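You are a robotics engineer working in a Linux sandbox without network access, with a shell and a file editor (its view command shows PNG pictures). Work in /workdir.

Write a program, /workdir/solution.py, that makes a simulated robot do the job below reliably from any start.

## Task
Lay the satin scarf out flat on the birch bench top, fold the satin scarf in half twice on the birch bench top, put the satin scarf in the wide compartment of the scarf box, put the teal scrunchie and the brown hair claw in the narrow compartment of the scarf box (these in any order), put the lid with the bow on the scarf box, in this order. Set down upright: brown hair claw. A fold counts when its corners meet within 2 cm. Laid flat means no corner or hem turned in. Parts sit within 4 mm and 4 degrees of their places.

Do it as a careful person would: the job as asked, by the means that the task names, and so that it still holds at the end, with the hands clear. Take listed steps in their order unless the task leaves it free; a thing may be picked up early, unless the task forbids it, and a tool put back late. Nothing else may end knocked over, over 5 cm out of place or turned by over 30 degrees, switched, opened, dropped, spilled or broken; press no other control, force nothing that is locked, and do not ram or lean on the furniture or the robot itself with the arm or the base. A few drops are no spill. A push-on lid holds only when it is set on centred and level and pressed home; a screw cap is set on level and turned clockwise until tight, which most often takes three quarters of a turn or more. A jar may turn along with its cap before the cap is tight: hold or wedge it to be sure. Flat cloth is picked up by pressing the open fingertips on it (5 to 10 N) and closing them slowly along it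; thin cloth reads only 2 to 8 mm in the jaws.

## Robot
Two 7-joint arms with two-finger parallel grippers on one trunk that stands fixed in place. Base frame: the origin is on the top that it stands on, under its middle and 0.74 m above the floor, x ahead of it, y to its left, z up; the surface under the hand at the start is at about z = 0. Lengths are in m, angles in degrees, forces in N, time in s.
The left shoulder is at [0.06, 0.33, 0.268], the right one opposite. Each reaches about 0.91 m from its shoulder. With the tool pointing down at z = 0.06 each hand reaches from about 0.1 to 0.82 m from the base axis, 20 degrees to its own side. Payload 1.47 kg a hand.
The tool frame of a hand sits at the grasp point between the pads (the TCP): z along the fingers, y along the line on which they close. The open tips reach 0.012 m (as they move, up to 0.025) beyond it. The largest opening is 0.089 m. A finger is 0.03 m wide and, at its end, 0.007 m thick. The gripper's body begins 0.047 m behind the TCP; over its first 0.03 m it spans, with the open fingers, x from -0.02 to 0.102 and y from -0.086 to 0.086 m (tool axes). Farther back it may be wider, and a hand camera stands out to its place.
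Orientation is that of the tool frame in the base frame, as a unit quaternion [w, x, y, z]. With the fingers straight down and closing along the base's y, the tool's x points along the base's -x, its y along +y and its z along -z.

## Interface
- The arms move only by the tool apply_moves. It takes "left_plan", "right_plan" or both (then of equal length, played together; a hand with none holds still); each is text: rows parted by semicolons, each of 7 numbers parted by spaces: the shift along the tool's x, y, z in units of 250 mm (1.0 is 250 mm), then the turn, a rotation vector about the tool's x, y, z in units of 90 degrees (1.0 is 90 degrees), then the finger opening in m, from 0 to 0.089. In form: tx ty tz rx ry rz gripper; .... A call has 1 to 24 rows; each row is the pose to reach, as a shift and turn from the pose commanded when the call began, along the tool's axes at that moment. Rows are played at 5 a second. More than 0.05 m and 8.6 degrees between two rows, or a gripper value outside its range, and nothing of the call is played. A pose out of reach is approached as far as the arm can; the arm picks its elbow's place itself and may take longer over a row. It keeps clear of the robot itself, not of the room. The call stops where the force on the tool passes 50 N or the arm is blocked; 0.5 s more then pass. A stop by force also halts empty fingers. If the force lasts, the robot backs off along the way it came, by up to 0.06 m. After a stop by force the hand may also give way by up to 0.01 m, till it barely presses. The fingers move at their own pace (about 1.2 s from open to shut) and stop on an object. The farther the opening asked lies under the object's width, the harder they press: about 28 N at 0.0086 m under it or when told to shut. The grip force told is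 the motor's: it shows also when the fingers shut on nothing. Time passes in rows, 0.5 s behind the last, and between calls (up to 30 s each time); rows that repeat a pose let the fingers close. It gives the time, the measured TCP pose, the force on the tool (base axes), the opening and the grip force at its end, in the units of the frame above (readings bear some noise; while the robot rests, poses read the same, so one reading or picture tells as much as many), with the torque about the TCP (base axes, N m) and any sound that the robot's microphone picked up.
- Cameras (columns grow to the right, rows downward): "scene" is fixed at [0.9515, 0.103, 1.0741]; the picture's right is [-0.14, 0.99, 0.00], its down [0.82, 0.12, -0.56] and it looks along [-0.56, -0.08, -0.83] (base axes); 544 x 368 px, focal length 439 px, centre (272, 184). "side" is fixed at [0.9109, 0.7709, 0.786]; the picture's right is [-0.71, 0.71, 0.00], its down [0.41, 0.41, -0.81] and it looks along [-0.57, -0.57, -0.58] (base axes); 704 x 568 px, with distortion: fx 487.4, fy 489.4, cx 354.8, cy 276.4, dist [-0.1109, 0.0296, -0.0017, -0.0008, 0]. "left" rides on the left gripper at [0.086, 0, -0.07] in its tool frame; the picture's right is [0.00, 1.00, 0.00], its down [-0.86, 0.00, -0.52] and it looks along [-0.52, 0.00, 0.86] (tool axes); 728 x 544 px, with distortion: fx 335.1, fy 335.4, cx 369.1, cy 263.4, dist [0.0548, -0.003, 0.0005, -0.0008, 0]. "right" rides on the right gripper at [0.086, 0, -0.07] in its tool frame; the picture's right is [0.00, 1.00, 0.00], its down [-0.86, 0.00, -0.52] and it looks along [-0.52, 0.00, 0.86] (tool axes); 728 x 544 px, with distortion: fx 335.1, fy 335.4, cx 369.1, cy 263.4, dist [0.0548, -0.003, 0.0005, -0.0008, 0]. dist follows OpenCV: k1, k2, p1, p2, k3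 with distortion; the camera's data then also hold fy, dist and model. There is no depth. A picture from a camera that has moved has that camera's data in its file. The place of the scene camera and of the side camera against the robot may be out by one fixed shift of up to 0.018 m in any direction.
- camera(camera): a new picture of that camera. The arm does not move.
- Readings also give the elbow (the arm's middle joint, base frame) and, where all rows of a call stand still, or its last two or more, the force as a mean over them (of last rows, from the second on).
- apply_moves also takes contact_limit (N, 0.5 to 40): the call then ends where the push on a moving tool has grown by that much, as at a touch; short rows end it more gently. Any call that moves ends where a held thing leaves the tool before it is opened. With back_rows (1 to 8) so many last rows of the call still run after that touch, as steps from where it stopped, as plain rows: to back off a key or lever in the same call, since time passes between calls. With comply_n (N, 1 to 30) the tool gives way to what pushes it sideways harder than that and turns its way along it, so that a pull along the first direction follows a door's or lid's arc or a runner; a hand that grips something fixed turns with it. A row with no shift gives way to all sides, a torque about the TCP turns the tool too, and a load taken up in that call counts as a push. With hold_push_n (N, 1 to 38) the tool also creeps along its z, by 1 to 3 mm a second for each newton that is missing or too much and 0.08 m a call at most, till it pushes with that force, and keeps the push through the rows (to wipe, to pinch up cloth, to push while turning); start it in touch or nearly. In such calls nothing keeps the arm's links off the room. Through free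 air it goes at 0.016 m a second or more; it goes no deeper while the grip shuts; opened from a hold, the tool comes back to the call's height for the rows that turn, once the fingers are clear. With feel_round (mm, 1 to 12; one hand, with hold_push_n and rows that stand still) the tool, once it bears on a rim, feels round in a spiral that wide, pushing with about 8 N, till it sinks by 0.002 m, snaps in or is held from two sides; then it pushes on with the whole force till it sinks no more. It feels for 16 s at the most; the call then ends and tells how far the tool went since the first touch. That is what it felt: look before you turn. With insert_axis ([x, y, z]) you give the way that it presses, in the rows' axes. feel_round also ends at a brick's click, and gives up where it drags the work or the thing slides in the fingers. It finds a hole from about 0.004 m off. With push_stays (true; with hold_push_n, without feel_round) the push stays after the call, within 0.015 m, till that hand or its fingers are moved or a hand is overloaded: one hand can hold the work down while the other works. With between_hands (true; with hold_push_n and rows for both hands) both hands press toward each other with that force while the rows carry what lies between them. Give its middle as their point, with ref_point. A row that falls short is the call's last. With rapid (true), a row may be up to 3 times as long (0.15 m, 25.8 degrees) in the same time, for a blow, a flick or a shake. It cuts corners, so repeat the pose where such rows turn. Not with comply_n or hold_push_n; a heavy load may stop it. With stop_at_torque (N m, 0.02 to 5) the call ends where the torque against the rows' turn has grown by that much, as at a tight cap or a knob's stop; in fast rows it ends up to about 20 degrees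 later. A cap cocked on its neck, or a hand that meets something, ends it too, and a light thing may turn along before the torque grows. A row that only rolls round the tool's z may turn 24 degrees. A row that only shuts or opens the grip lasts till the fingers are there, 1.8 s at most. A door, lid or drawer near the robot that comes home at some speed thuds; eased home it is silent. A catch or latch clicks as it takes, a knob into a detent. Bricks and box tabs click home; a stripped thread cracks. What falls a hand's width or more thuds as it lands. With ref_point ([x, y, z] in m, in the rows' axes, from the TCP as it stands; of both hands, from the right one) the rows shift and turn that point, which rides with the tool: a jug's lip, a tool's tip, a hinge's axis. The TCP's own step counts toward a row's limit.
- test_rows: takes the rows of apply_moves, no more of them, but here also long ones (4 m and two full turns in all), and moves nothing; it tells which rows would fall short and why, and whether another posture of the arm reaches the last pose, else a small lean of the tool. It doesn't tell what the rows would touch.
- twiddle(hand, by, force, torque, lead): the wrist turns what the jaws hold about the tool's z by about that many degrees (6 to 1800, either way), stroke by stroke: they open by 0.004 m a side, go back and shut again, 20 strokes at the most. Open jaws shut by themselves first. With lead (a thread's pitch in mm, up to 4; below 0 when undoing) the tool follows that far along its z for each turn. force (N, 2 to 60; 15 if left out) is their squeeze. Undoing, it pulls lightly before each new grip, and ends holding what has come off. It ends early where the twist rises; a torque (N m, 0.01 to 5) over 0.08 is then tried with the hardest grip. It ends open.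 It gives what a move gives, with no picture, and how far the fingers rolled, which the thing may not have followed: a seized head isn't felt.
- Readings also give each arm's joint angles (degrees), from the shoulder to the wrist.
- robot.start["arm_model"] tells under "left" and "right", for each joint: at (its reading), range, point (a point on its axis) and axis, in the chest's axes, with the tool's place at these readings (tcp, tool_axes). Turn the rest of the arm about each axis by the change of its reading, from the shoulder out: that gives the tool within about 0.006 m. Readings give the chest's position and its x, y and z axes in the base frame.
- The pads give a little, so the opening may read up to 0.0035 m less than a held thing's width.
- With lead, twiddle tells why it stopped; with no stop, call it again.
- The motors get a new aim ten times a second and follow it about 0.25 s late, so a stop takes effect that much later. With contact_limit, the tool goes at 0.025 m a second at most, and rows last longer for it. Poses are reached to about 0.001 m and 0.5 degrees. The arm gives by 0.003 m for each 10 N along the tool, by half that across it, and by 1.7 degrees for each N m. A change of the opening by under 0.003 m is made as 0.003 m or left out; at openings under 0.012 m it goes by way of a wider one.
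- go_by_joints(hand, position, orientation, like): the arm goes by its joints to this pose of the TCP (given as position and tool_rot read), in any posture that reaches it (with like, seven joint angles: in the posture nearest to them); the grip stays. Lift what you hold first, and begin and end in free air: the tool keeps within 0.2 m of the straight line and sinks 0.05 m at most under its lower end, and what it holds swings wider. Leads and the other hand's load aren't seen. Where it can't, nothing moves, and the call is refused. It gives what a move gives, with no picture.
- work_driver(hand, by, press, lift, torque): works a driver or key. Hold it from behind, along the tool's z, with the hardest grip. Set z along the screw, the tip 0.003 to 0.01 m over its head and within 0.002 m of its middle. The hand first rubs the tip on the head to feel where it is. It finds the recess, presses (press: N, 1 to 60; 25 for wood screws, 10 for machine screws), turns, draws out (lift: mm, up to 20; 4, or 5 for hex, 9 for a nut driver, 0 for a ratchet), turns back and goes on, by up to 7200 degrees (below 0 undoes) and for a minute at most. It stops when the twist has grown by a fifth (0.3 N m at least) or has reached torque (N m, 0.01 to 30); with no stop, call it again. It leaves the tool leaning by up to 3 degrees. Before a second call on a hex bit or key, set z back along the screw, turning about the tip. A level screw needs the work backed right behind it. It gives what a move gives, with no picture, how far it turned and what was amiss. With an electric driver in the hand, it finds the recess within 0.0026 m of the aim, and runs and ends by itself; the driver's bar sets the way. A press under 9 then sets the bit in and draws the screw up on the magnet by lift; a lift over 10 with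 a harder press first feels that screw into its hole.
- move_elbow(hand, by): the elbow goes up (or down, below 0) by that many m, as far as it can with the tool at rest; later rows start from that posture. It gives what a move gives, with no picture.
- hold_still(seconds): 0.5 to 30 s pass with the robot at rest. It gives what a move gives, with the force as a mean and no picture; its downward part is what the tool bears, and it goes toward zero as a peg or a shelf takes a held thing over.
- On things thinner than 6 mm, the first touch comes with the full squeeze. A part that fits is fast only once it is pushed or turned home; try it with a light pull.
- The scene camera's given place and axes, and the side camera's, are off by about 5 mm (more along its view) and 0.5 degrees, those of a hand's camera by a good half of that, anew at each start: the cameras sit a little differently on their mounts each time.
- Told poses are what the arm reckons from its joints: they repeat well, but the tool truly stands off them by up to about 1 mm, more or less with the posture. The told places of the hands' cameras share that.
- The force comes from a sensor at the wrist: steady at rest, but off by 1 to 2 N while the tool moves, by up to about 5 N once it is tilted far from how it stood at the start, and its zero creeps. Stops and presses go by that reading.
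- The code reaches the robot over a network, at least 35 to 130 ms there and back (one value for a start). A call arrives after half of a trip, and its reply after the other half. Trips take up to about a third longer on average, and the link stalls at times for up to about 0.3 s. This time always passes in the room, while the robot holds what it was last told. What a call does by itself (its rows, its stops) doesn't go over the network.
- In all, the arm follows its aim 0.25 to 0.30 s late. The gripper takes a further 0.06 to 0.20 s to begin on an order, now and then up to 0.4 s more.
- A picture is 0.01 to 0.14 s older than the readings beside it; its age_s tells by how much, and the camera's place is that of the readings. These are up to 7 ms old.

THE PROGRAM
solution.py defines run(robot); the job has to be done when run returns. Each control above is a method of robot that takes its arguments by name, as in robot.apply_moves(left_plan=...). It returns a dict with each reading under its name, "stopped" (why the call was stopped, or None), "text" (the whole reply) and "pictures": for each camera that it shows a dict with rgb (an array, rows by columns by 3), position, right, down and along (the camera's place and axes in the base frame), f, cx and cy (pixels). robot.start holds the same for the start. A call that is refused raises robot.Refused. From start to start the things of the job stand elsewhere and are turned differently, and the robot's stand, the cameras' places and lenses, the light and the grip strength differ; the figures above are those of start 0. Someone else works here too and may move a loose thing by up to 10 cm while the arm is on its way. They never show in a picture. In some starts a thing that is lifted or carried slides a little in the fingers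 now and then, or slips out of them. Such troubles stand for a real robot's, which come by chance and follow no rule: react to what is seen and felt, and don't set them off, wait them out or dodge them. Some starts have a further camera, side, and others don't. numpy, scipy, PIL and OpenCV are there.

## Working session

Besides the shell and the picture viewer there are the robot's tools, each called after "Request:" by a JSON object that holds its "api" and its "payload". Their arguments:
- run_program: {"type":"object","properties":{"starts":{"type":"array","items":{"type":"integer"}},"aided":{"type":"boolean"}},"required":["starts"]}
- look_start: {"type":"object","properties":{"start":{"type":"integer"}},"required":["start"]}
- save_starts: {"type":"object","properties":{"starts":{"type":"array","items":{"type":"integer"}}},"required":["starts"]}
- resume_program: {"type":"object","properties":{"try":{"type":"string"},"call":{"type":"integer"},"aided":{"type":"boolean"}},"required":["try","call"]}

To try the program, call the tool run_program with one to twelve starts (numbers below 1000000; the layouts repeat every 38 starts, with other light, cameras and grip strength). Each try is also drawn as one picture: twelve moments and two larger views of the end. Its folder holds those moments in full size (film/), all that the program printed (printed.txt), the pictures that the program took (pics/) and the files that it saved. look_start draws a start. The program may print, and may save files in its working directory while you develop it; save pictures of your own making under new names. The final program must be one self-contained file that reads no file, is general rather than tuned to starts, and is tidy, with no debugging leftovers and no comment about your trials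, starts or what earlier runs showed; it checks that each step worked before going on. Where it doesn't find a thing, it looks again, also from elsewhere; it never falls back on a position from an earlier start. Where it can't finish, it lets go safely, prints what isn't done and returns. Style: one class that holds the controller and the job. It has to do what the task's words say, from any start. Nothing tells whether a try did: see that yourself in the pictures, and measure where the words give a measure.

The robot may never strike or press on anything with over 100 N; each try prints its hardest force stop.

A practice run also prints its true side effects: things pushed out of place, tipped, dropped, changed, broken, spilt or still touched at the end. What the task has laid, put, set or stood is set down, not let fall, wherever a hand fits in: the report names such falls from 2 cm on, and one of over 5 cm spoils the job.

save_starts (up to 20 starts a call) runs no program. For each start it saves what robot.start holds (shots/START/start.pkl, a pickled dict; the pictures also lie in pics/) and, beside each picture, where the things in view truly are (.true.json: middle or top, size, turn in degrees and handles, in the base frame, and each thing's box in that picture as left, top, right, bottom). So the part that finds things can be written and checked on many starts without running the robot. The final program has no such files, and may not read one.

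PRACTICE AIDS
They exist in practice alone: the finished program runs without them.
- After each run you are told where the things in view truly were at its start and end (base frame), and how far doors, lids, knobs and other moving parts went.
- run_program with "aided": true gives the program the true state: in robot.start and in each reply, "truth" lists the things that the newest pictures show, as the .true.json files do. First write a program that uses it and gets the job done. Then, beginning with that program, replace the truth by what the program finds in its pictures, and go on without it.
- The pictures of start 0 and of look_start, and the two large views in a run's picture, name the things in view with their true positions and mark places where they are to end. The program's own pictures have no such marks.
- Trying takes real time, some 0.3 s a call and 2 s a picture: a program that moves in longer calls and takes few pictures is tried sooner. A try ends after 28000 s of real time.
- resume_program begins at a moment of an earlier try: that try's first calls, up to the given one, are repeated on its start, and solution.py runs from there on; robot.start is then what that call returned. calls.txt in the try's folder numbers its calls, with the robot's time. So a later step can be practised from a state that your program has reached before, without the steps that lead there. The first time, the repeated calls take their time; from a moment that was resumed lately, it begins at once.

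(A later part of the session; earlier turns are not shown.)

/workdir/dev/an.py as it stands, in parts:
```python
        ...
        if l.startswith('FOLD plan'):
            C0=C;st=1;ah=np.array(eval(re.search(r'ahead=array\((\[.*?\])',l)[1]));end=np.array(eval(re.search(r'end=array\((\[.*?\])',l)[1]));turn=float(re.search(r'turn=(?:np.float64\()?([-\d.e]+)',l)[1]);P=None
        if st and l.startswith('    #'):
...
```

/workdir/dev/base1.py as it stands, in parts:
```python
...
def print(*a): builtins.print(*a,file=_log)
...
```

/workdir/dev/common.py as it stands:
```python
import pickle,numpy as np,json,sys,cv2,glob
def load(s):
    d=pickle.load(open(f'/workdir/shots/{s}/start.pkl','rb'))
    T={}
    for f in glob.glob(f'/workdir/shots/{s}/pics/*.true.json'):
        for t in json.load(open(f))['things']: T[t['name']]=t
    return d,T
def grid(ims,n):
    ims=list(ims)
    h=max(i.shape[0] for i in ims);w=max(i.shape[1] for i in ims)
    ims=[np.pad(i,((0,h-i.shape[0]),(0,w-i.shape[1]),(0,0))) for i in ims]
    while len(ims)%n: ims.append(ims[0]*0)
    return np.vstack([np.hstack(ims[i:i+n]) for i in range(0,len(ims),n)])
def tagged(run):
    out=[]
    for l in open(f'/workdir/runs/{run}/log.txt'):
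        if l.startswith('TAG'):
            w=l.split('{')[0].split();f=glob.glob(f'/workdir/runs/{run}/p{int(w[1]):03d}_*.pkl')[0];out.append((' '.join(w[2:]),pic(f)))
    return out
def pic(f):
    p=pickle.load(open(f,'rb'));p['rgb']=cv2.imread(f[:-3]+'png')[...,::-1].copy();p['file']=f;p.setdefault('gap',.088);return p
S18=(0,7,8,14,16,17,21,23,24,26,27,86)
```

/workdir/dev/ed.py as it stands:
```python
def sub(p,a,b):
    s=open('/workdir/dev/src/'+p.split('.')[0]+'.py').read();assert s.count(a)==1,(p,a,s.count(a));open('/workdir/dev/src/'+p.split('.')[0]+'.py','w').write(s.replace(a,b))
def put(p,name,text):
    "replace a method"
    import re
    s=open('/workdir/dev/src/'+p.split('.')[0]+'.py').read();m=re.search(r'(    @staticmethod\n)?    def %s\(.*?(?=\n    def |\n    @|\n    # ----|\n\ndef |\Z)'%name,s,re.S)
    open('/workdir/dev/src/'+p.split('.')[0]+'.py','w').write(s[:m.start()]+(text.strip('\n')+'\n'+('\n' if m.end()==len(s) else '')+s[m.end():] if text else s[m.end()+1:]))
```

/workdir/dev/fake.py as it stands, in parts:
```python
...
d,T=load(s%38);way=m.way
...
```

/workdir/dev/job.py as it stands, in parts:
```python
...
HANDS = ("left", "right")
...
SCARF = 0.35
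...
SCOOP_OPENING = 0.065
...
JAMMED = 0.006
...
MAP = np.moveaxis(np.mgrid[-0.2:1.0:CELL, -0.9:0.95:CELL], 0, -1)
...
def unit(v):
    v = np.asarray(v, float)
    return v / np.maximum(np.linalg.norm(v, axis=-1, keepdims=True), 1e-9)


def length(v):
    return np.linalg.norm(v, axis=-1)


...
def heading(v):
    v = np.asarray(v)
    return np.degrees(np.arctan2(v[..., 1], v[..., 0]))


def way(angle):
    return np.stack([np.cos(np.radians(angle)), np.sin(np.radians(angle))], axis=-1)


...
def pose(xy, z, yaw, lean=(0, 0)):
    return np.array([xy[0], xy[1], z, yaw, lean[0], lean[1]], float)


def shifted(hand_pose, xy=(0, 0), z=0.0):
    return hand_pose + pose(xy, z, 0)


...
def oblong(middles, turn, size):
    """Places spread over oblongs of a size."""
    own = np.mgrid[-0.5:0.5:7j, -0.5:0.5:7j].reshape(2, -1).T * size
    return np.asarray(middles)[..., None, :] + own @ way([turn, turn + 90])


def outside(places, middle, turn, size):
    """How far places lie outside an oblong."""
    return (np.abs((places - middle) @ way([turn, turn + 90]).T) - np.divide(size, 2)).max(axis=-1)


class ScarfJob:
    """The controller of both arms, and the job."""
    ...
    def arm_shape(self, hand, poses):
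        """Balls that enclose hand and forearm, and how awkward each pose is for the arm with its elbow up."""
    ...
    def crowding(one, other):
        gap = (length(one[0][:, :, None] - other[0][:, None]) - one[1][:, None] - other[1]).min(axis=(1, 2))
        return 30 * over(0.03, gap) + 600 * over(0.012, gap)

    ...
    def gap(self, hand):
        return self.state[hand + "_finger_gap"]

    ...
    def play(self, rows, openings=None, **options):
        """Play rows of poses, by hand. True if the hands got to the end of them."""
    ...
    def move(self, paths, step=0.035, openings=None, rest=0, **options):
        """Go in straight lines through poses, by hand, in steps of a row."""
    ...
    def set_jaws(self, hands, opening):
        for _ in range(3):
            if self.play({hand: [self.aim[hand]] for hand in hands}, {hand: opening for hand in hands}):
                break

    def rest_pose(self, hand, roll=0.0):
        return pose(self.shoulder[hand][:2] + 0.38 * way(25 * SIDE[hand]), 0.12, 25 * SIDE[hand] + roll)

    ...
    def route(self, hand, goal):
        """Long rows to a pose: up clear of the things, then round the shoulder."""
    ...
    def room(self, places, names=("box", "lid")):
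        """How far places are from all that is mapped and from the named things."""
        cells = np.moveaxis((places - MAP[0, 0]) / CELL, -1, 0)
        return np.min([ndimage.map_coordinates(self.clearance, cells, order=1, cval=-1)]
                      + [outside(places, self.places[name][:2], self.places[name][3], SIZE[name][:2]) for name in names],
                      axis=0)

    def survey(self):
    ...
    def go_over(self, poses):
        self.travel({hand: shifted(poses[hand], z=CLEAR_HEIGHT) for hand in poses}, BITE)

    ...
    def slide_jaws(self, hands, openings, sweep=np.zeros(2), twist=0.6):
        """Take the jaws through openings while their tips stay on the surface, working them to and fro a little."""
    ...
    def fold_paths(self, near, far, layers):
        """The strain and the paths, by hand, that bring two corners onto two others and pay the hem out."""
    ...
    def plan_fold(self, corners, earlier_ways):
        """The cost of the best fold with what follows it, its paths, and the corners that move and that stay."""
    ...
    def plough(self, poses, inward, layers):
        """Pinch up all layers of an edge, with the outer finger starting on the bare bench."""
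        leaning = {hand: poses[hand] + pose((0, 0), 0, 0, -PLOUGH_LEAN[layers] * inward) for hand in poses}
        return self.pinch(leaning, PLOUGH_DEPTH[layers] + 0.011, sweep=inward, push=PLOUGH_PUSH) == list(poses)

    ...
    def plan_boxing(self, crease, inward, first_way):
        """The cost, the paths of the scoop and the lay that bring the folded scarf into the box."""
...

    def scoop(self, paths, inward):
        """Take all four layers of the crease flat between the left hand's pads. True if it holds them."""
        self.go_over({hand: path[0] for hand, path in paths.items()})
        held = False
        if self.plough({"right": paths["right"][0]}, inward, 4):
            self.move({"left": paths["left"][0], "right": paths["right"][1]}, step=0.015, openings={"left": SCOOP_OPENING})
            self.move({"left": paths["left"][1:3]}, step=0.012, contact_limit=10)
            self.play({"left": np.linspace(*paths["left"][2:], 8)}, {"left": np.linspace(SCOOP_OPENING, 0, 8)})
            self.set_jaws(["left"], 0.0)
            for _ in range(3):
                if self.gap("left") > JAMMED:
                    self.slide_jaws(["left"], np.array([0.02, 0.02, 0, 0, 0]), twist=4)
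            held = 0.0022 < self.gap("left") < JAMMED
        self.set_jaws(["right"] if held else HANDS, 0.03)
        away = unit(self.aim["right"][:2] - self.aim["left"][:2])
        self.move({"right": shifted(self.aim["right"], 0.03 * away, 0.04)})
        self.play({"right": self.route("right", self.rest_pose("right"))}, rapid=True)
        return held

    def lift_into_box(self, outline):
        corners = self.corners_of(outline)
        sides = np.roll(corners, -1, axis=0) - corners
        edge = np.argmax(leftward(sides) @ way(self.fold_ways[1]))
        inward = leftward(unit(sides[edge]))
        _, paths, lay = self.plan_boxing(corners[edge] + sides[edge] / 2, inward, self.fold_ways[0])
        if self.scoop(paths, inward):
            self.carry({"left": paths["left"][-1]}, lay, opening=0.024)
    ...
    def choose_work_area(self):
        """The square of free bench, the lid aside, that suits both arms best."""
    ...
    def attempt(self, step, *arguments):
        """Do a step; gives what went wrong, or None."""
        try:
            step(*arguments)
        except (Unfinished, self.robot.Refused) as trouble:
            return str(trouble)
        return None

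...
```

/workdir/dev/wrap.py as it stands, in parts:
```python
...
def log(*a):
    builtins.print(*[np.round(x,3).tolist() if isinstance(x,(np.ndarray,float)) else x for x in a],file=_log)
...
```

View /workdir/dev/m.png

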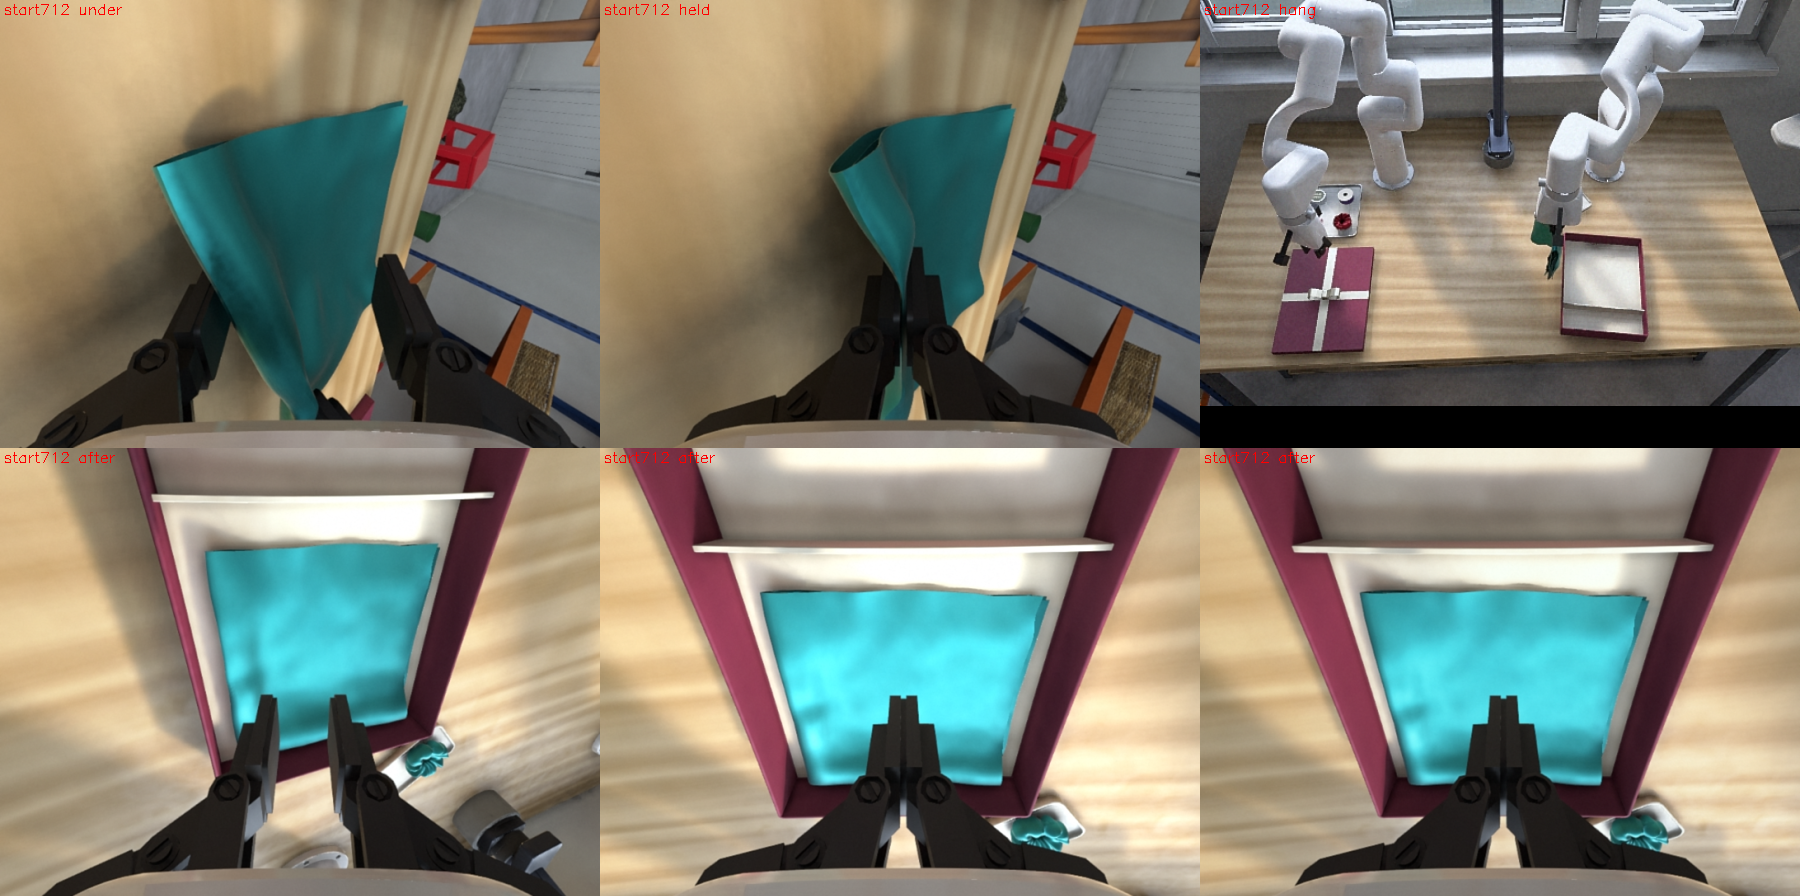

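```bash
cd /workdir/dev; cat src/e_scarf.py; sed -n '1,24p;44,80p' e17.py | cut -c1-260; cat wrap.py | cut -c1-220; cat v7.py
```

```text
    # ---- The scarf as it lies

    def scarf_in(self, picture, z=0.001):
        """The outline of the largest teal patch, anticlockwise in steps of 2 mm, and whether all of it is in view."""
        mask = np.uint8(self.teal(picture))
        if "scrunchie" in self.places:
            ring = self.places["scrunchie"][:2] + 0.034 * way(np.arange(0, 360, 20))
            pixels = np.vstack([self.to_pixels(picture, ring, z) for z in (0.005, 0.022)])
            cv2.fillConvexPoly(mask, cv2.convexHull(np.int32(np.clip(pixels, -999, 9999))), 0)
        patches = [(self.on_level(picture, blob, z), blob) for blob in self.blobs(mask)]
        patches = [patch for patch in patches if self.behind_edge(patch[0].mean(axis=0)) > 0]
        outline, blob = max(patches, key=lambda patch: self.area(patch[0]), default=(None, None))
        if outline is None or self.area(outline) < 0.008:
            return None, False
        if cv2.contourArea(outline.astype(np.float32), oriented=True) < 0:
            outline = outline[::-1]
        outline = ndimage.gaussian_filter1d(outline, 1.0, axis=0, mode="wrap")
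        outline = np.vstack([outline, outline[0]])
        run = np.r_[0, np.cumsum(length(np.diff(outline, axis=0)))]
        outline = np.column_stack([np.interp(np.arange(0, run[-1], 0.002), run, axis) for axis in outline.T])
        return outline, self.in_clear_view(picture, blob).all()

    def look_at_scarf(self):
        for _ in range(4):
            picture = self.look_down(self.scarf_place, 0.59)
            outline, whole = self.scarf_in(picture)
            if outline is None:
                self.travel({})
                picture = self.picture("scene")
                outline = self.scarf_in(picture)[0]
            if outline is not None:
                self.scarf_place = np.array(cv2.minEnclosingCircle(outline.astype(np.float32))[0])
            if whole:
                break
        if outline is None:
            raise Unfinished("the scarf is nowhere to be seen")
        self.spot("box", picture)
        return outline, picture

    def tips_of(self, outline, picture):
        """The outline's points as (doubt, index, place, way inward); a bare corner of one layer has little doubt."""
        def angles(span):
            ahead, behind = np.roll(outline, -span, axis=0) - outline, np.roll(outline, span, axis=0) - outline
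            return np.degrees(np.arctan2(cross(ahead, behind), dot(ahead, behind))) % 360

        close, middle, wide = angles(4), angles(9), angles(20)
        shade = np.log(self.channels(picture, 0.8)[1] + 10)
        creases = np.hypot(*np.gradient(shade))
        tips = []
        for index in np.flatnonzero((close == ndimage.minimum_filter1d(close, 11, mode="wrap")) & (middle < 150)):
            around = np.roll(outline, -index, axis=0) - outline[index]
            ahead, behind = unit(around[15]), unit(around[-15])
            inward = way(heading(ahead) + (heading(behind) - heading(ahead)) % 360 / 2)
            crooked = np.abs(cross(ahead, around[:22])).max() + np.abs(cross(behind, around[-21:])).max()
            fan = outline[index] + np.arange(0.012, 0.05, 0.002)[:, None, None] * way(
                heading(inward) + np.linspace(-0.3, 0.3, 15) * min(wide[index], 120))
            x, y = self.to_pixels(picture, fan.reshape(-1, 2)).T
            creased = np.percentile(ndimage.map_coordinates(creases, [y, x], order=1), 97)
            doubt = (over(abs(middle[index] - 92), 6) / 20 + over(abs(wide[index] - 88), 8) / 25
                     + over(close[index], 108) / 15 + over(crooked, 0.005) / 0.01 + over(creased, 0.04) / 0.06)
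            tips.append((doubt, index, outline[index] - 0.002 * inward, inward))
        return sorted(tips, key=lambda tip: tip[0])

    @staticmethod
    def corners_of(outline):
        """The four corners of a roughly oblong outline, anticlockwise."""
        turn = cv2.minAreaRect(outline.astype(np.float32))[2]
        return np.array([outline[np.argmax(outline @ out)] + 0.002 * out for out in way(turn + np.arange(45, 360, 90))])

    def lies_flat(self, outline):
        corners = self.corners_of(outline)
        sides = length(corners - np.roll(corners, 1, axis=0))
        diagonals = length(corners[:2] - corners[2:])
        return (self.area(outline) > 0.962 * SCARF**2 and sides.min() > SCARF - 0.019
                and diagonals.min() > SCARF * 2**0.5 - 0.026)



JOB=[];MAXWALL=2400
def mm(v): return str(np.int32(np.round(np.array(v)*1e3)).tolist()).replace(',','')
class Dev(ScarfJob):
    mode=0
    def tc(s): return np.array(s.robot.T['satin scarf']['own_corners'])
    def errs(s): return np.sort([length(a-b) for a,b in itertools.combinations(s.tc(),2)])
    def snap(s,u,o=None):
        C=s.tc()[s.I,:2];C=C-(C.mean(0) if o is None else o);return mm(C@u)+mm(C@leftward(u))
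    def lies_flat(s,o):
        log('flat?',round(s.area(o)/.1225,2));r=super().lies_flat(o)
        if time.time()-s.robot.t0>MAXWALL-(200 if r else 380) or s.robot.t>800: raise Cap
        return r
    def make_room(s): log('NOTE room');super().make_room()
    def shake_out(s,o): super().shake_out(o);log('SHAKE')
    def slide_jaws(s,*a,**k):
        if k: log('NOTE jam')
        super().slide_jaws(*a,**k)
    def cloth_lies_at(s,h,p):
        r=super().cloth_lies_at(h,p);log('TAG',s.robot.n,'left%d'%s.mode,r)
        if r: log('NOTE behind','z'+mm(s.tc()[s.I,2]))
        return r and 'FAKE' not in os.environ
    def corner_offsets(s,h,c,o,i):
    def is_folded(s,o,n):
        r=super().is_folded(o,n);c=s.corners_of(o);e=s.errs()[[1,5][n-1]];name='box' if s.o is None else 'fold%d'%n
        log('ERR',r,mm(e),mm(length(c-np.roll(c,1,0))),round(s.area(o)*2**n/.1225,2),s.snap(s.u,s.o))
        log('TAG',s.robot.n,'over_'+name,mm(e))
        if r and len(s.fold_ways)==n:
            k=c[np.argsort(-c@way(s.fold_ways).sum(0))[:3-n]].mean(0)
            s.look_down((k+c.mean(0))/2,.27 if n==1 else .22);log('TAG',s.robot.n,name,mm(e),*np.int32(s.fold_ways))
        return e<.045 or 'FAKE' in os.environ
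DZ=(-.025,0,.025)
def main(robot,start):
    j=Dev(robot);JOB.append(j);j.k=start//38;j.k2=1
    j.survey()
    for _ in range(3):
        if j.attempt(j.make_room) is None: break
    for _ in range(3):
        e=j.attempt(j.box_scarf);log('STEP',e,'t=%.0f'%robot.t);j.k+=1
        if e: j.attempt(j.release)

import os,re,time,pickle,traceback,builtins
_log=open('log.txt','w',buffering=1)
def log(*a):
    builtins.print(*[np.round(x,3).tolist() if isinstance(x,(np.ndarray,float)) else x for x in a],file=_log)
MAXWALL=2500
class Cap(BaseException): pass
class Spy:
    def __init__(s,robot):
        s.r=robot;s.start=dict(robot.start);s.Refused=robot.Refused;s.n=0;s.T={};s.t0=time.time();s.note(s.start)
        if 'left_position' not in s.start: s.start.update(robot.hold_still(seconds=.5))
        s.start.setdefault('arm_model',{'left':{'point':[[.06,.33,0]]},'right':{'point':[[.06,-.33,0]]}})
        s.t=s.start['time_s'];s.last=s.start
    def note(s,r):
        for t in r.get('truth',[]): s.T[t['name']]=t
    def camera(s,camera):
        if time.time()-s.t0>MAXWALL+60: raise Cap
        r=s.r.camera(camera=camera);s.n+=1;s.note(r);p=dict(r['pictures'][camera],camera=camera,gap=s.last.get(camera+'_finger_gap'),truth=dict(s.T))
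        cv2.imwrite('p%03d_%s.png'%(s.n,camera),p.pop('rgb')[...,::-1]);pickle.dump(p,open('p%03d_%s.pkl'%(s.n,camera),'wb'))
        t=s.T.get('satin scarf',{})
        log('  pic',s.n,camera,t.get('own_corners'),t.get('lies_open'),t.get('top_z'));return r
    def __getattr__(s,name):
        def call(**k):
            if time.time()-s.t0>MAXWALL: raise Cap
            w=time.time();r=getattr(s.r,name)(**k);s.n+=1
            if 'time_s' in r:
                hs=[h for h in HANDS if h+'_plan' in k] or HANDS
                log('    #%d %s rows %d %s t=%.0f dt=%.1f w=%.0f'%(s.n,name[:5],k.get(hs[0]+'_plan','').count(';')+1,{a:b for a,b in k.items() if 'plan' not in a} or '',r['time_s'],r['time_s']-s.t,time.time()-w),
                    *['|%s %s F%s gap %s/%s J%s'%(h[0],np.round(r[h+'_position'],3).tolist(),r[h+'_wrist_force'],r[h+'_finger_gap'],r[h+'_finger_force'],np.int32(r[h+'_joint angles']).tolist()) for h in hs])
                s.t=r['time_s'];s.last=r
                x=[l for l in r['text'].split('\n') if not re.match(r'(left_|right_|chest|time_s|left joints|right joints)',l)]
                if x: log('   !',s.n,' / '.join(x)[:260])
            return r
        return call
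def traced(cls,names):
    for n in names:
        def mk(f,n):
            def g(self,*a,**k):
                log('>',n,'#%d'%self.robot.n);r=f(self,*a,**k)
                if r is not None and len(repr(r))<200: log('<',n,r)
                return r
            return g
        if hasattr(cls,n): setattr(cls,n,mk(getattr(cls,n),n))
def run(robot):
    start=int(re.findall(r'start(\d+)',os.getcwd())[0]);spy=Spy(robot)
    try: main(spy,start)
    except Cap: log('NOTE cap')
    except Exception: log('CRASH',traceback.format_exc());builtins.print('crash')
    log('END t=%.0f wall=%.0f'%(spy.t,time.time()-spy.t0))
from common import *
import job,sys
from job import *
J=job.ScarfJob.__new__(job.ScarfJob);J.mount={n:np.zeros(6) for n in ('left','right','scene')};J.places={};J.front_edge=(np.array([1.,0]),2)
R=pickle.load(open('folds.pkl','rb'))
def hems(p):
    shade=np.log(p['rgb'][...,1:].astype(np.float32).mean(axis=2)+10)
    around=np.moveaxis(np.mgrid[-12:13,-12:13],0,-1);out=[]
    for d in way(np.arange(0,180,10)):
        a,b=around@d,around@leftward(d)
        fine,coarse=[a*np.exp(-a*a/2/s**2-b*b/50) for s in (.8,2.)]
        out.append(cv2.filter2D(shade,-1,fine/np.sum(fine*a)-coarse/np.sum(coarse*a)))
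    return np.abs(out).max(axis=0)
if __name__=='__main__':
  S=[r for r in R if r[1]<.4 and r[3]<.36 and (lambda o:o is not None and J.area(o)>.027)(J.scarf_in(pic(r[0]))[0])];seen=set();U=[]
  for r in sorted(S,key=lambda r:r[2]):
    k=(r[0].split('/')[3],round(np.log(r[2])*5))
    if k not in seen: seen.add(k);U.append(r)
  print(len(U));ims=[]
  for f,lo,e,z in [U[i] for i in np.linspace(0,len(U)-4,10).astype(int)]:
    p=pic(f);o,_=J.scarf_in(p);m,sz,t=cv2.minAreaRect(o.astype(np.float32))
    G=np.array(m)+np.moveaxis(np.mgrid[-.11:.11:300j,-.11:.11:300j],0,-1)@way([t,t+90])
    px=J.to_pixels(p,G,.004).astype(np.float32)
    a=cv2.remap(p['rgb'][...,::-1].copy(),px,None,1);h=cv2.remap(hems(p),px,None,1);b=cv2.cvtColor(np.uint8(np.clip(h*255/.012,0,255)),cv2.COLOR_GRAY2BGR)
    cv2.putText(a,'%s %d z%.2f'%(f[14:26],e*1e3,z),(2,12),0,.45,(0,0,255),1);ims.append(np.vstack([a,b]))
  cv2.imwrite('m.png',grid(ims,5))
```

```bash
cd /workdir/dev; python3 - <<'E'
from ed import *
put('g_fold','scoop','''    def scoop(self, paths, inward):
        """Take all four layers of the crease flat between the left hand's pads. True if it holds them."""
        under, (low, high) = paths["left"], paths["right"][:2]
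        self.go_over({"left": under[0], "right": low})
        held = False
        if self.plough({"right": low}, inward, 4):
            by_its_tip = self.gap("right") > JAMMED
            self.move({"left": under[0], "right": high if by_its_tip else 0.4 * low + 0.6 * high}, step=0.015,
                      openings={"left": SCOOP_OPENING})
            if self.move({"left": under[1:3]}, step=0.012, contact_limit=10):
                self.play({"left": np.linspace(*under[2:], 8)}, {"left": np.linspace(SCOOP_OPENING, 0, 8)})
                self.set_jaws(["left"], 0.0)
            for _ in range(2):
                if JAMMED < self.gap("left") < 0.02:
                    self.slide_jaws(["left"], np.array([0.02, 0.02, 0, 0, 0]), twist=4)
            held = 0.0022 < self.gap("left") < JAMMED
            if not held:
                self.set_jaws(["left"], SCOOP_OPENING / 2)
                self.move({"left": under[2::-1]}, step=0.015)
                self.move({"right": shifted(low, z=0.008)}, step=0.015)
        self.set_jaws(["right"], 0.03)
        away = unit(self.aim["right"][:2] - self.aim["left"][:2])
        self.move({"right": shifted(self.aim["right"], 0.03 * away, 0.045)})
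        self.play({"right": self.route("right", self.rest_pose("right"))}, rapid=True)
        return held
''')
E
cat fake.py | cut -c1-200; cat mk.sh; sed -n '/def look_down/,/^$/p' src/*.py; sed -n '/def room/,/^$/p' src/*.py; ls ../runs/025_start708; cat ../runs/025_start708/log.txt | tail -5 | cut -c1-200
```

```text
# kinematic stand-in with a crude renderer: catches exceptions before a real run
import sys,os,re,types
from common import *
from scipy.spatial.transform import Rotation as R
import importlib.util
s=int(sys.argv[1]);os.system('rm -rf /tmp/999_start%d'%s);os.makedirs('/tmp/999_start%d'%s);os.chdir('/tmp/999_start%d'%s)
sp=importlib.util.spec_from_file_location('sol','/workdir/solution.py');m=importlib.util.module_from_spec(sp);sys.dont_write_bytecode=True;sp.loader.exec_module(m)
d,T=load(s%38);way=m.way
def rect(c,yaw,a,b,z): return np.c_[m.oblong(np.array(c[:2]),yaw,(a,b))[[0,42,48,6]],[z]*4]
class F:
    Refused=type('Refused',(Exception,),{})
    def __init__(s): s.start=dict(d,truth=list(T.values()));s.st={k:v for k,v in d.items() if k!='pictures'};s.C=np.array(T['satin scarf']['corners'])[:,:2];s.held={};s.stage=0;s.j=m.ScarfJob(s);s.p0=
    def tip(s,h): q=R.from_quat(s.st[h+'_tool_rot'],scalar_first=True);return s.st[h+'_position']+q.apply([0,0,.026]),m.heading(q.apply([0,1,0]))
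    def move_elbow(s,**k): return s.st
    hold_still=move_elbow
    def apply_moves(s,**k):
        st=dict(s.st,stopped=None,text='');old={h:s.tip(h) for h in m.HANDS};shut={}
        for h in m.HANDS:
            if h+'_plan' in k:
                rows=np.array([[float(x) for x in r.split()] for r in k[h+'_plan'].split(';')]);assert len(rows)<=24
                z=np.vstack([np.zeros(7),rows]);f=3 if k.get('rapid') else 1;rr=R.from_rotvec(z[:,3:6]*np.pi/2)
                a=np.linalg.norm(np.diff(z[:,:3],axis=0),axis=1).max()*.25;b=np.degrees((rr[:-1].inv()*rr[1:]).magnitude().max())
                assert a<=.05*f and b<=8.6*f,(a,b)
                q=R.from_quat(st[h+'_tool_rot'],scalar_first=True);st[h+'_position']=list(st[h+'_position']+q.apply(rows[-1,:3]*.25));st[h+'_tool_rot']=list((q*rr[-1]).as_quat(scalar_first=True))
                st[h+'_finger_gap']=rows[-1,6];n=len(rows);shut[h]=rows[-1,6]==0;st[h+'_elbow']=[.06,.33*m.SIDE[h],.56]
                J=list(st[h+'_joint angles']);sh=np.array([.06,.33*m.SIDE[h]])
                dy=np.degrees((q*rr[1:]*(q*rr[:-1]).inv()).as_rotvec()[:,2].sum())-(m.heading(np.array(st[h+'_position'][:2])-sh)-m.heading(np.array(s.st[h+'_position'][:2])-sh))
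                J[6]+=m.SIDE[h]*dy;st[h+'_joint angles']=J
        st['time_s']+=.2*n+.6;s.st=st;cloth=[h for h in s.held if s.held[h]=='cloth']
        for h in shut:
            p,y=s.tip(h)
            if not shut[h]: s.held.pop(h,0);continue
            if h not in s.held: s.held[h]=next((n for n in('scarf box lid','brown hair claw','teal scrunchie') if m.length(p[:2]-T[n]['centre'][:2])<.012),'cloth');s.p0=np.mean([s.tip(x)[0][:2] for x 
            elif s.held[h]!='cloth': t=T[s.held[h]];t['centre']=list(t['centre']+p-old[h][0]);t['yaw']=t.get('yaw',0)+y-old[h][1]
            st[h+'_finger_gap']=.003 if s.held[h] in('cloth','teal scrunchie') else .024
        s.top=max([getattr(s,'top',0)]+[s.tip(h)[0][2] for h in s.held]) if cloth else 0
        if cloth and not s.held and s.top>.03 and not(s.stage==3 and st['time_s']<float(os.environ.get('HOLD',0))):
            J=m.JOB[0];u=m.unit(np.mean([s.tip(x)[0][:2] for x in cloth],0)-s.p0);s.stage+=1
            if s.stage==1: s.C=rect(J.work_place,J.work_turn+2,.35,.35,0)[:,:2]
            elif s.stage<4: s.C=rect(J.work_place,m.heading(J.u),.175,.35/(s.stage-1),0)[:,:2]
            elif s.stage>4: s.stage=1;s.C=rect(J.work_place,J.work_turn+2,.35,.35,0)[:,:2]
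            else: w=T['wide compartment of the scarf box'];s.C=rect(w['top'],w['yaw'],.175,.175,0)[:,:2]
            T["satin scarf"]["own_corners"]=np.c_[s.C[[[0,1,2,3],[0,0,3,3],[0]*4][min(s.stage-1,2)]],[0]*4].tolist()
        return st
    def camera(s,camera):
        p=dict(d['pictures'][camera])
        if camera in m.HANDS:
            q=R.from_quat(s.st[camera+'_tool_rot'],scalar_first=True);p.update(position=list(s.st[camera+'_position']+q.apply([.086,0,-.07])),right=list(q.apply([0,1,0])),down=list(q.apply([-.857,0,-.
            im=np.full(p['rgb'].shape,128,np.uint8)
            def poly(P,c):
                P=np.vstack([np.linspace(a,b,30) for a,b in zip(P,np.roll(P,-1,0))]);cv2.fillPoly(im,[np.int32(np.clip(s.j.to_pixels(p,P[:,:2],P[:,2]),-3e4,3e4)*16)],c,cv2.LINE_8,4)
            def walls(t,a,b,z0,z1):
                A,B=rect(t['centre'],t['yaw'],a,b,z0),rect(t['centre'],t['yaw'],a,b,z1)
                for i in range(4): poly(np.array([A[i-1],A[i],B[i],B[i-1]]),(150,70,100))
            b=T['birch bench top']
            for c in m.oblong(np.array(b['top'][:2]),b['yaw'],np.array(b['size'])*6/7):
                if (np.r_[c,0]-p['position'])@p['along']>-.02: poly(rect(c,b['yaw'],b['size'][0]/7,b['size'][1]/7,0),(210,185,145))
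            b=T['scarf box'];poly(rect(b['centre'],b['yaw'],.21,.284,.004),(230,228,225));walls(b,.216,.29,.003,.041);walls(b,.21,.284,.004,.041);walls(b,.213,.287,.004,.041)
            n=T['narrow compartment of the scarf box'];c=np.array(b['centre'][:2]);c=c+(n['top'][:2]-c)*.0695/.106
            for z in np.arange(.004,.037,.002):poly(rect(c,n['yaw'],.21,.002,z),(220,218,215))
            poly(np.c_[s.C,[.001]*4],(20,140,150));t=T['brown hair claw'];poly(rect(t['centre'],t['yaw'],.045,.022,t['centre'][2]),(140,85,30))
            c=T['teal scrunchie']['centre'];poly(np.c_[c[:2]+.027*way(np.arange(0,360,30)),[c[2]]*12],(20,140,150))
            t=T['scarf box lid'];z=t['centre'][2]-.021;walls(t,.2245,.2985,z+.003,z+.0165);poly(rect(t['centre'],t['yaw'],.2245,.2985,z+.0165),(150,70,100))
            for a,b in((.2245,.023),(.023,.2985)):poly(rect(t['centre'],t['yaw'],a,b,z+.0165),(225,220,200))
            p['rgb']=im
        return {'pictures':{camera:p},'truth':list(T.values())}
m.run(F());os.system("grep -v '^    #' log.txt | cut -c1-200|grep -v -e '^  pic' -e '^>' -e '^<' -e '^   !' -e ^SNAP -e ^OFF -e ^TAG -e ^HELD | tr '\n' ' '; echo")
#!/bin/bash
# mk.sh experiment.py : dev build;  mk.sh : final build
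cd /workdir
if [ -z "$1" ]; then cat dev/src/*.py > solution.py; else cat dev/src/*.py dev/wrap.py dev/$1 > solution.py; fi
cat dev/src/*.py > dev/job.py; python3 -m py_compile solution.py && rm -rf __pycache__; date
    def look_down(self, place, distance, hands=HANDS):
        views = {hand: self.view_pose(hand, place, distance) for hand in hands}
        hand = min(views, key=lambda name: views[name][0])
        self.travel({hand: views[hand][1]})
        return self.picture(hand)

    def room(self, places, names=("box", "lid")):
        """How far places are from all that is mapped and from the named things."""
        cells = np.moveaxis((places - MAP[0, 0]) / CELL, -1, 0)
        return np.min([ndimage.map_coordinates(self.clearance, cells, order=1, cval=-1)]
                      + [outside(places, self.places[name][:2], self.places[name][3], SIZE[name][:2]) for name in names],
                      axis=0)

    def room_to_pinch(self, place, inward):
        return self.room(place + np.c_[[0.015, 0.06]] * inward).min() > 0.013

calls.txt
film
film.png
log.txt
p001_scene.pkl
p001_scene.png
p003_left.pkl
p003_left.png
p005_left.pkl
p005_left.png
p007_right.pkl
p007_right.png
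p009_right.pkl
p009_right.png
p011_left.pkl
p011_left.png
p013_left.pkl
p013_left.png
p016_right.pkl
p016_right.png
p019_right.pkl
p019_right.png
p021_left.pkl
p021_left.png
p023_left.pkl
p023_left.png
p025_left.pkl
p025_left.png
p027_left.pkl
p027_left.png
p029_left.pkl
p029_left.png
p034_right.pkl
p034_right.png
p037_left.pkl
p037_left.png
p042_right.pkl
p042_right.png
p044_left.pkl
p044_left.png
pics
printed.txt
solution.py
  pic 44 left [[0.277, 0.03, 0.0], [0.371, 0.112, 0.0], [0.22, 0.18, 0.0], [0.085, 0.043, 0.0]] 0.36 0.057
STEP there is no free place for the lid t=67
    #45 apply rows 1  t=70 dt=2.6 w=3 |l [0.195, -0.065, 0.235] F[-0.2, 0.2, -0.3] gap 0.0499/0.0 J[42, -22, 22, 141, 29, 48, -58] |r [0.404, -0.49, 0.147] F[-0.1, 0.0, 0.0] gap 0.0499/0.0 J[2, -11, -
    #46 apply rows 9 {'rapid': True} t=73 dt=3.3 w=3 |l [0.405, 0.49, 0.147] F[0.0, -0.2, -0.3] gap 0.0499/0.0 J[-12, -10, -12, 142, -3, 48, 2] |r [0.404, -0.491, 0.147] F[-0.2, -0.1, 0.2] gap 0.0499/
END t=73 wall=122
```

```bash
cd /workdir/dev; cat > e19.py <<'E'


JOB=[]
def main(robot,start):
    j=ScarfJob(robot);JOB.append(j);j.survey();j.choose_work_area();P=j.plan_bring;S=[]
    def pb(*a):
        r=P(*a);S.append((round(r[0],1),r[1],a[1][[0,1,3]].round(2).tolist()));return r
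    j.plan_bring=pb;l=j.places['lid'].round(2);e=j.attempt(j.make_room)
    C=oblong(j.work_place,j.work_turn,(SCARF,SCARF))[[0,42,48,6]]
    log(start,e,j.work_place,j.work_turn,l[[0,1,3]],len(S),sorted(S)[:3 if e else 1],'fold %.1f'%j.plan_fold(C,[])[0])
E
./mk.sh e19.py; time (for s in 24 12 14 17 21 22 23 26 34 36 2 11 8 0; do echo $s; done | xargs -P2 -n1 timeout 60 python3 fake.py | sed 's/np.float64//g')
```

```text
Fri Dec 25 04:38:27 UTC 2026
12 None [0.37, -0.03] -45 [0.26, -0.19, 51.05] 2 [((0.5), 'left', [0.46, 0.58, 90.0])] fold 9.7 END t=36 wall=3 
24 there is no free place for the lid [0.35, 0.09] -45 [0.18, -0.12, 140.96] 0 [] fold 17.2 END t=18 wall=4 
14 None [0.34, -0.07] -45 [0.26, -0.19, 118.03] 2 [((0.5), 'left', [0.46, 0.58, 90.0])] fold 11.4 END t=36 wall=3 
17 None [0.31, -0.05] 30 [0.26, -0.2, 52.05] 2 [((0.5), 'left', [0.44, 0.54, 90.0])] fold 25.8 END t=37 wall=3 
21 None [0.4, 0.0] -45 [0.23, -0.16, 137.03] 2 [((0.5), 'left', [0.46, 0.6, 90.0])] fold 9.1 END t=36 wall=3 
22 None [0.39, -0.01] -45 [0.25, -0.23, 36.01] 2 [((0.7), 'left', [0.32, 0.52, 135.0])] fold 9.5 END t=38 wall=3 
CRASH Traceback (most recent call last):   File "/workdir/solution.py", line 1464, in run     try: main(spy,start)          ~~~~^^^^^^^^^^^   File "/workdir/solution.py", line 1472, in main     j=ScarfJob(robot);JOB.append(j);j.survey();j.choose_work_area();P=j.plan_bring;S=[]                                     ~~~~~~~~^^   File "/workdir/solution.py", line 688, in survey     pictures = list(self.look_round())   File "/workdir/solution.py", line 625, in look_round     yield self.look_down(place + self.chance.uniform(-0.03, 0.03, 2), 0.52, [hand])           ~~~~~~~~~~~~~~^^^^^^^^^^^^^^^^^^^^^^^^^^^^^^^^^^^^^^^^^^^^^^^^^^^^^^^^^^^   File "/workdir/solution.py", line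 482, in look_down     self.travel({hand: views[hand][1]})     ~~~~~~~~~~~^^^^^^^^^^^^^^^^^^^^^^^^   File "/workdir/solution.py", line 341, in travel     self.withdraw({hand: self.rest_pose(hand, goal[3] - self.bearing(hand, goal)) for hand, goal in goals.items()})     ~~~~~~~~~~~~~^^^^^^^^^^^^^^^^^^^^^^^^^^^^^^^^^^^^^^^^^^^^^^^^^^^^^^^^^^^^^^^^^^^^^^^^^^^^^^^^^^^^^^^^^^^^^^^^^^   File "/workdir/solution.py", line 356, in withdraw     self.state = self.robot.go_by_joints(                  ~~~~~~~~~~~~~~~~~~~~~~~^         hand=hand, position=shifted(goal, z=0.08)[:3].tolist(),         ^^^^^^^^^^^^^^^^^^^^^^^^^^^^^^^^^^^^^^^^^^^^^^^^^^^^^^^         orientation=np.roll(self.rotation(goal).as_quat(), 1).tolist(),         ^^^^^^^^^^^^^^^^^^^^^^^^^^^^^^^^^^^^^^^^^^^^^^^^^^^^^^^^^^^^^^^         like=REST_JOINTS + [float(SIDE[hand] * (goal[3] - self.bearing(hand, goal)))])         ^^^^^^^^^^^^^^^^^^^^^^^^^^^^^^^^^^^^^^^^^^^^^^^^^^^^^^^^^^^^^^^^^^^^^^^^^^^^^^   File "/workdir/solution.py", line 1443, in call     w=time.time();r=getattr(s.r,name)(**k);s.n+=1                     ~~~~~~~^^^^^^^^^^ AttributeError: 'F' object has no attribute 'go_by_joints'  END t=2 wall=0 
crash
23 None [0.3, 0.04] -45 [0.16, -0.15, 49.87] 2 [((5.2), 'left', [0.74, 0.52, 45.0])] fold 14.8 END t=37 wall=4 
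34 None [0.32, -0.1] -45 [0.27, -0.19, 52.03] 2 [((0.5), 'left', [0.44, 0.56, 90.0])] fold 22.7 END t=36 wall=3 
CRASH Traceback (most recent call last):   File "/workdir/solution.py", line 1464, in run     try: main(spy,start)          ~~~~^^^^^^^^^^^   File "/workdir/solution.py", line 1472, in main     j=ScarfJob(robot);JOB.append(j);j.survey();j.choose_work_area();P=j.plan_bring;S=[]                                     ~~~~~~~~^^   File "/workdir/solution.py", line 688, in survey     pictures = list(self.look_round())   File "/workdir/solution.py", line 625, in look_round     yield self.look_down(place + self.chance.uniform(-0.03, 0.03, 2), 0.52, [hand])           ~~~~~~~~~~~~~~^^^^^^^^^^^^^^^^^^^^^^^^^^^^^^^^^^^^^^^^^^^^^^^^^^^^^^^^^^^   File "/workdir/solution.py", line 483, in look_down     return self.picture(hand)            ~~~~~~~~~~~~^^^^^^   File "/workdir/solution.py", line 388, in picture     return dict(self.robot.camera(camera=camera)["pictures"][camera], camera=camera,                 ~~~~~~~~~~~~~~~~~^^^^^^^^^^^^^^^   File "/workdir/solution.py", line 1436, in camera     r=s.r.camera(camera=camera);s.n+=1;s.note(r);p=dict(r['pictures'][camera],camera=camera,gap=s.last.get(camera+'_finger_gap'),truth=dict(s.T))   File "/workdir/dev/fake.py", line 55, in camera     b=T['birch bench top']       ~^^^^^^^^^^^^^^^^^^^ KeyError: 'birch bench top'  END t=3 wall=0 
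crash
2 None [0.41, -0.04] 0 [0.47, -0.32, 169.05] 2 [((0.1), 'right', [0.48, -0.44, 0.0])] fold 7.9 END t=29 wall=4 
11 None [0.41, -0.12] 0 [0.49, -0.43, 168.07] 2 [((0.0), 'right', [0.44, -0.5, 90.0])] fold 9.7 END t=29 wall=4 
8 None [0.4, -0.18] -15 [0.46, -0.29, 176.01] 2 [((0.1), 'right', [0.34, -0.56, 90.0])] fold 15.3 END t=32 wall=4 
0 None [0.41, -0.16] 0 [0.48, -0.35, 102.04] 2 [((0.1), 'right', [0.44, -0.52, 90.0])] fold 13.1 END t=30 wall=4 
real	0m23.832s
user	0m42.943s
sys	0m3.100s
```

View /workdir/runs/025_start708/p001_scene.png

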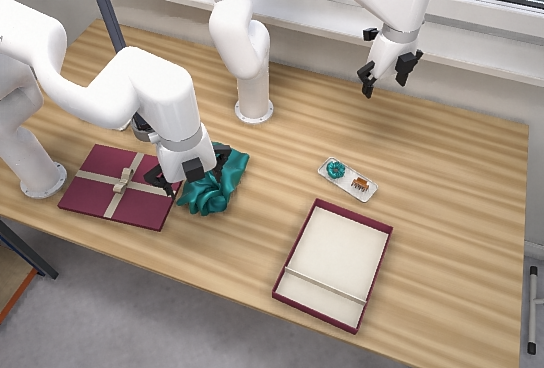

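```bash
cd /workdir/dev; python3 - <<'E'
s=open('fake.py').read()
s=s.replace("    hold_still=move_elbow\n","""    hold_still=move_elbow
    def go_by_joints(s,hand,position,orientation,like): s.st=dict(s.st,**{hand+'_position':position,hand+'_tool_rot':orientation,hand+'_joint angles':like});return s.st
""")
open('fake.py','w').write(s)
E
cat > e19.py <<'E'


JOB=[]
def main(robot,start):
    j=ScarfJob(robot);JOB.append(j);j.survey();j.choose_work_area();j.robot=None;pickle.dump(j.__dict__,open('/workdir/dev/J/%d.pkl'%start,'wb'))
E
mkdir -p J; ./mk.sh e19.py; seq 0 37 | xargs -P2 -n1 timeout 60 python3 fake.py | grep -c CRASH
cat > an2.py <<'E'
import pickle,glob,job,sys
from job import *
def J(s):
    j=ScarfJob.__new__(ScarfJob);j.__dict__=pickle.load(open('J/%d.pkl'%s,'rb'));return j
if __name__=='__main__':
  for s in map(int,sys.argv[1:]):
    j=J(s);j.places['lid']=pose((2,2),0,0);C=oblong(j.work_place,j.work_turn,(SCARF,SCARF))[[0,42,48,6]]
    c,P,n,f=j.plan_fold(C,[]);w=heading((f-n).sum(0));c1=j.fold_paths(n,f,1)[0]
    _,P,n,f=j.plan_fold(np.vstack([(n+f)/2,f[::-1]]),[w]);u=unit((f-n).sum(0));c2=j.fold_paths(n,f,2)[0]
    cb,P,lay=j.plan_boxing(((n+f)/2).mean(0),u,w);S=[j.arm_shape(h,P[h]) for h in HANDS]
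    print(s,j.work_place.round(2),j.work_turn,'tot %.1f f1 %.1f f2 %.1f box %.1f'%(c,c1,c2,cb),'w %d u %d'%(w,heading(u)),'L %.1f R %.1f crowd %.1f'%(S[0][2].max(),S[1][2].max(),j.crowding(*S).max()),'lean %d %d'%(length(P['left'][0,4:]),length(P['right'][0,4:])),'end %.0f'%(-1e3*(P['right'][0]-P['left'][0])[:2]@way(w)),'turn %d'%lay.turn)
E
python3 an2.py 0 2 8 11 28 5 7 16 12 14 17 21 22 23 24 26 34; python3 - <<'E'
from an2 import *
j=J(24);r=j.room(MAP,['box']);im=np.uint8(np.clip(r*1200+40*(r>0),0,255));im=cv2.cvtColor(im,cv2.COLOR_GRAY2BGR);im[outside(MAP,j.work_place,j.work_turn,(SCARF,SCARF))<0,1]=200
for b in j.shoulder.values(): im[abs(length(MAP-b[:2])-.3)<.004]=(0,0,255)
cv2.imwrite('m.png',cv2.resize(im,None,fx=1.5,fy=1.5))
E
```

```text
2
0 [ 0.41 -0.16] 0 tot 13.0 f1 3.3 f2 5.2 box 3.7 w 90 u 180 L 0.9 R 0.3 crowd 0.5 lean 45 18 end 71 turn 9
2 [ 0.41 -0.04] 0 tot 7.9 f1 0.1 f2 4.4 box 2.0 w -90 u 0 L 0.0 R 0.0 crowd 0.5 lean 45 18 end 71 turn 88
8 [ 0.4  -0.18] -15 tot 15.3 f1 4.3 f2 3.3 box 3.9 w 75 u -15 L 0.8 R 0.6 crowd 0.5 lean 44 17 end 71 turn -108
11 [ 0.41 -0.12] 0 tot 9.6 f1 0.4 f2 4.9 box 3.4 w 90 u 180 L 0.5 R 0.5 crowd 0.5 lean 45 18 end 71 turn 6
28 [ 0.41 -0.13] 0 tot 10.1 f1 0.4 f2 5.0 box 3.8 w 90 u 180 L 0.6 R 0.4 crowd 0.5 lean 45 18 end 71 turn -97
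5 [ 0.4  -0.15] 0 tot 12.1 f1 3.1 f2 5.2 box 3.5 w 90 u 180 L 0.7 R 0.4 crowd 0.5 lean 45 18 end 71 turn 2
7 [ 0.39 -0.16] 0 tot 17.4 f1 6.4 f2 4.3 box 6.7 w 90 u 0 L 3.8 R 0.2 crowd 0.5 lean 45 18 end 71 turn -75
16 [ 0.4  -0.17] 0 tot 16.5 f1 5.1 f2 4.2 box 6.2 w 90 u 0 L 3.4 R 0.1 crowd 0.5 lean 45 18 end 71 turn -83
12 [ 0.37 -0.03] -45 tot 9.5 f1 1.7 f2 2.9 box 1.7 w -44 u -135 L 0.0 R 0.0 crowd 0.5 lean 45 18 end 71 turn 14
14 [ 0.34 -0.07] -45 tot 11.4 f1 2.9 f2 3.0 box 1.7 w -44 u -135 L 0.0 R 0.0 crowd 0.5 lean 45 18 end 71 turn 9
17 [ 0.31 -0.05] 30 tot 25.9 f1 10.6 f2 2.7 box 10.5 w 29 u 120 L 0.5 R 1.8 crowd 6.8 lean 45 18 end 71 turn -76
21 [0.4 0. ] -45 tot 9.2 f1 0.9 f2 2.9 box 2.1 w -44 u -135 L 0.0 R 0.0 crowd 0.6 lean 45 18 end 71 turn 94
22 [ 0.39 -0.01] -45 tot 9.2 f1 1.2 f2 2.9 box 1.9 w -44 u -135 L 0.0 R 0.0 crowd 0.5 lean 45 18 end 71 turn 82
23 [0.3  0.04] -45 tot 14.8 f1 6.6 f2 3.2 box 1.7 w -44 u -135 L 0.0 R 0.0 crowd 0.5 lean 45 18 end 71 turn -1
24 [0.35 0.09] -45 tot 13.2 f1 1.5 f2 3.0 box 5.2 w -44 u -135 L 0.0 R 0.0 crowd 3.8 lean 45 18 end 71 turn -5
26 [0.4 0. ] -45 tot 9.2 f1 0.9 f2 2.9 box 2.1 w -44 u -135 L 0.0 R 0.0 crowd 0.7 lean 45 18 end 71 turn 82
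34 [ 0.32 -0.1 ] -45 tot 22.6 f1 4.6 f2 11.9 box 1.7 w -44 u -135 L 0.0 R 0.0 crowd 0.5 lean 44 18 end 71 turn 12
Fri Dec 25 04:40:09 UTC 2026
```

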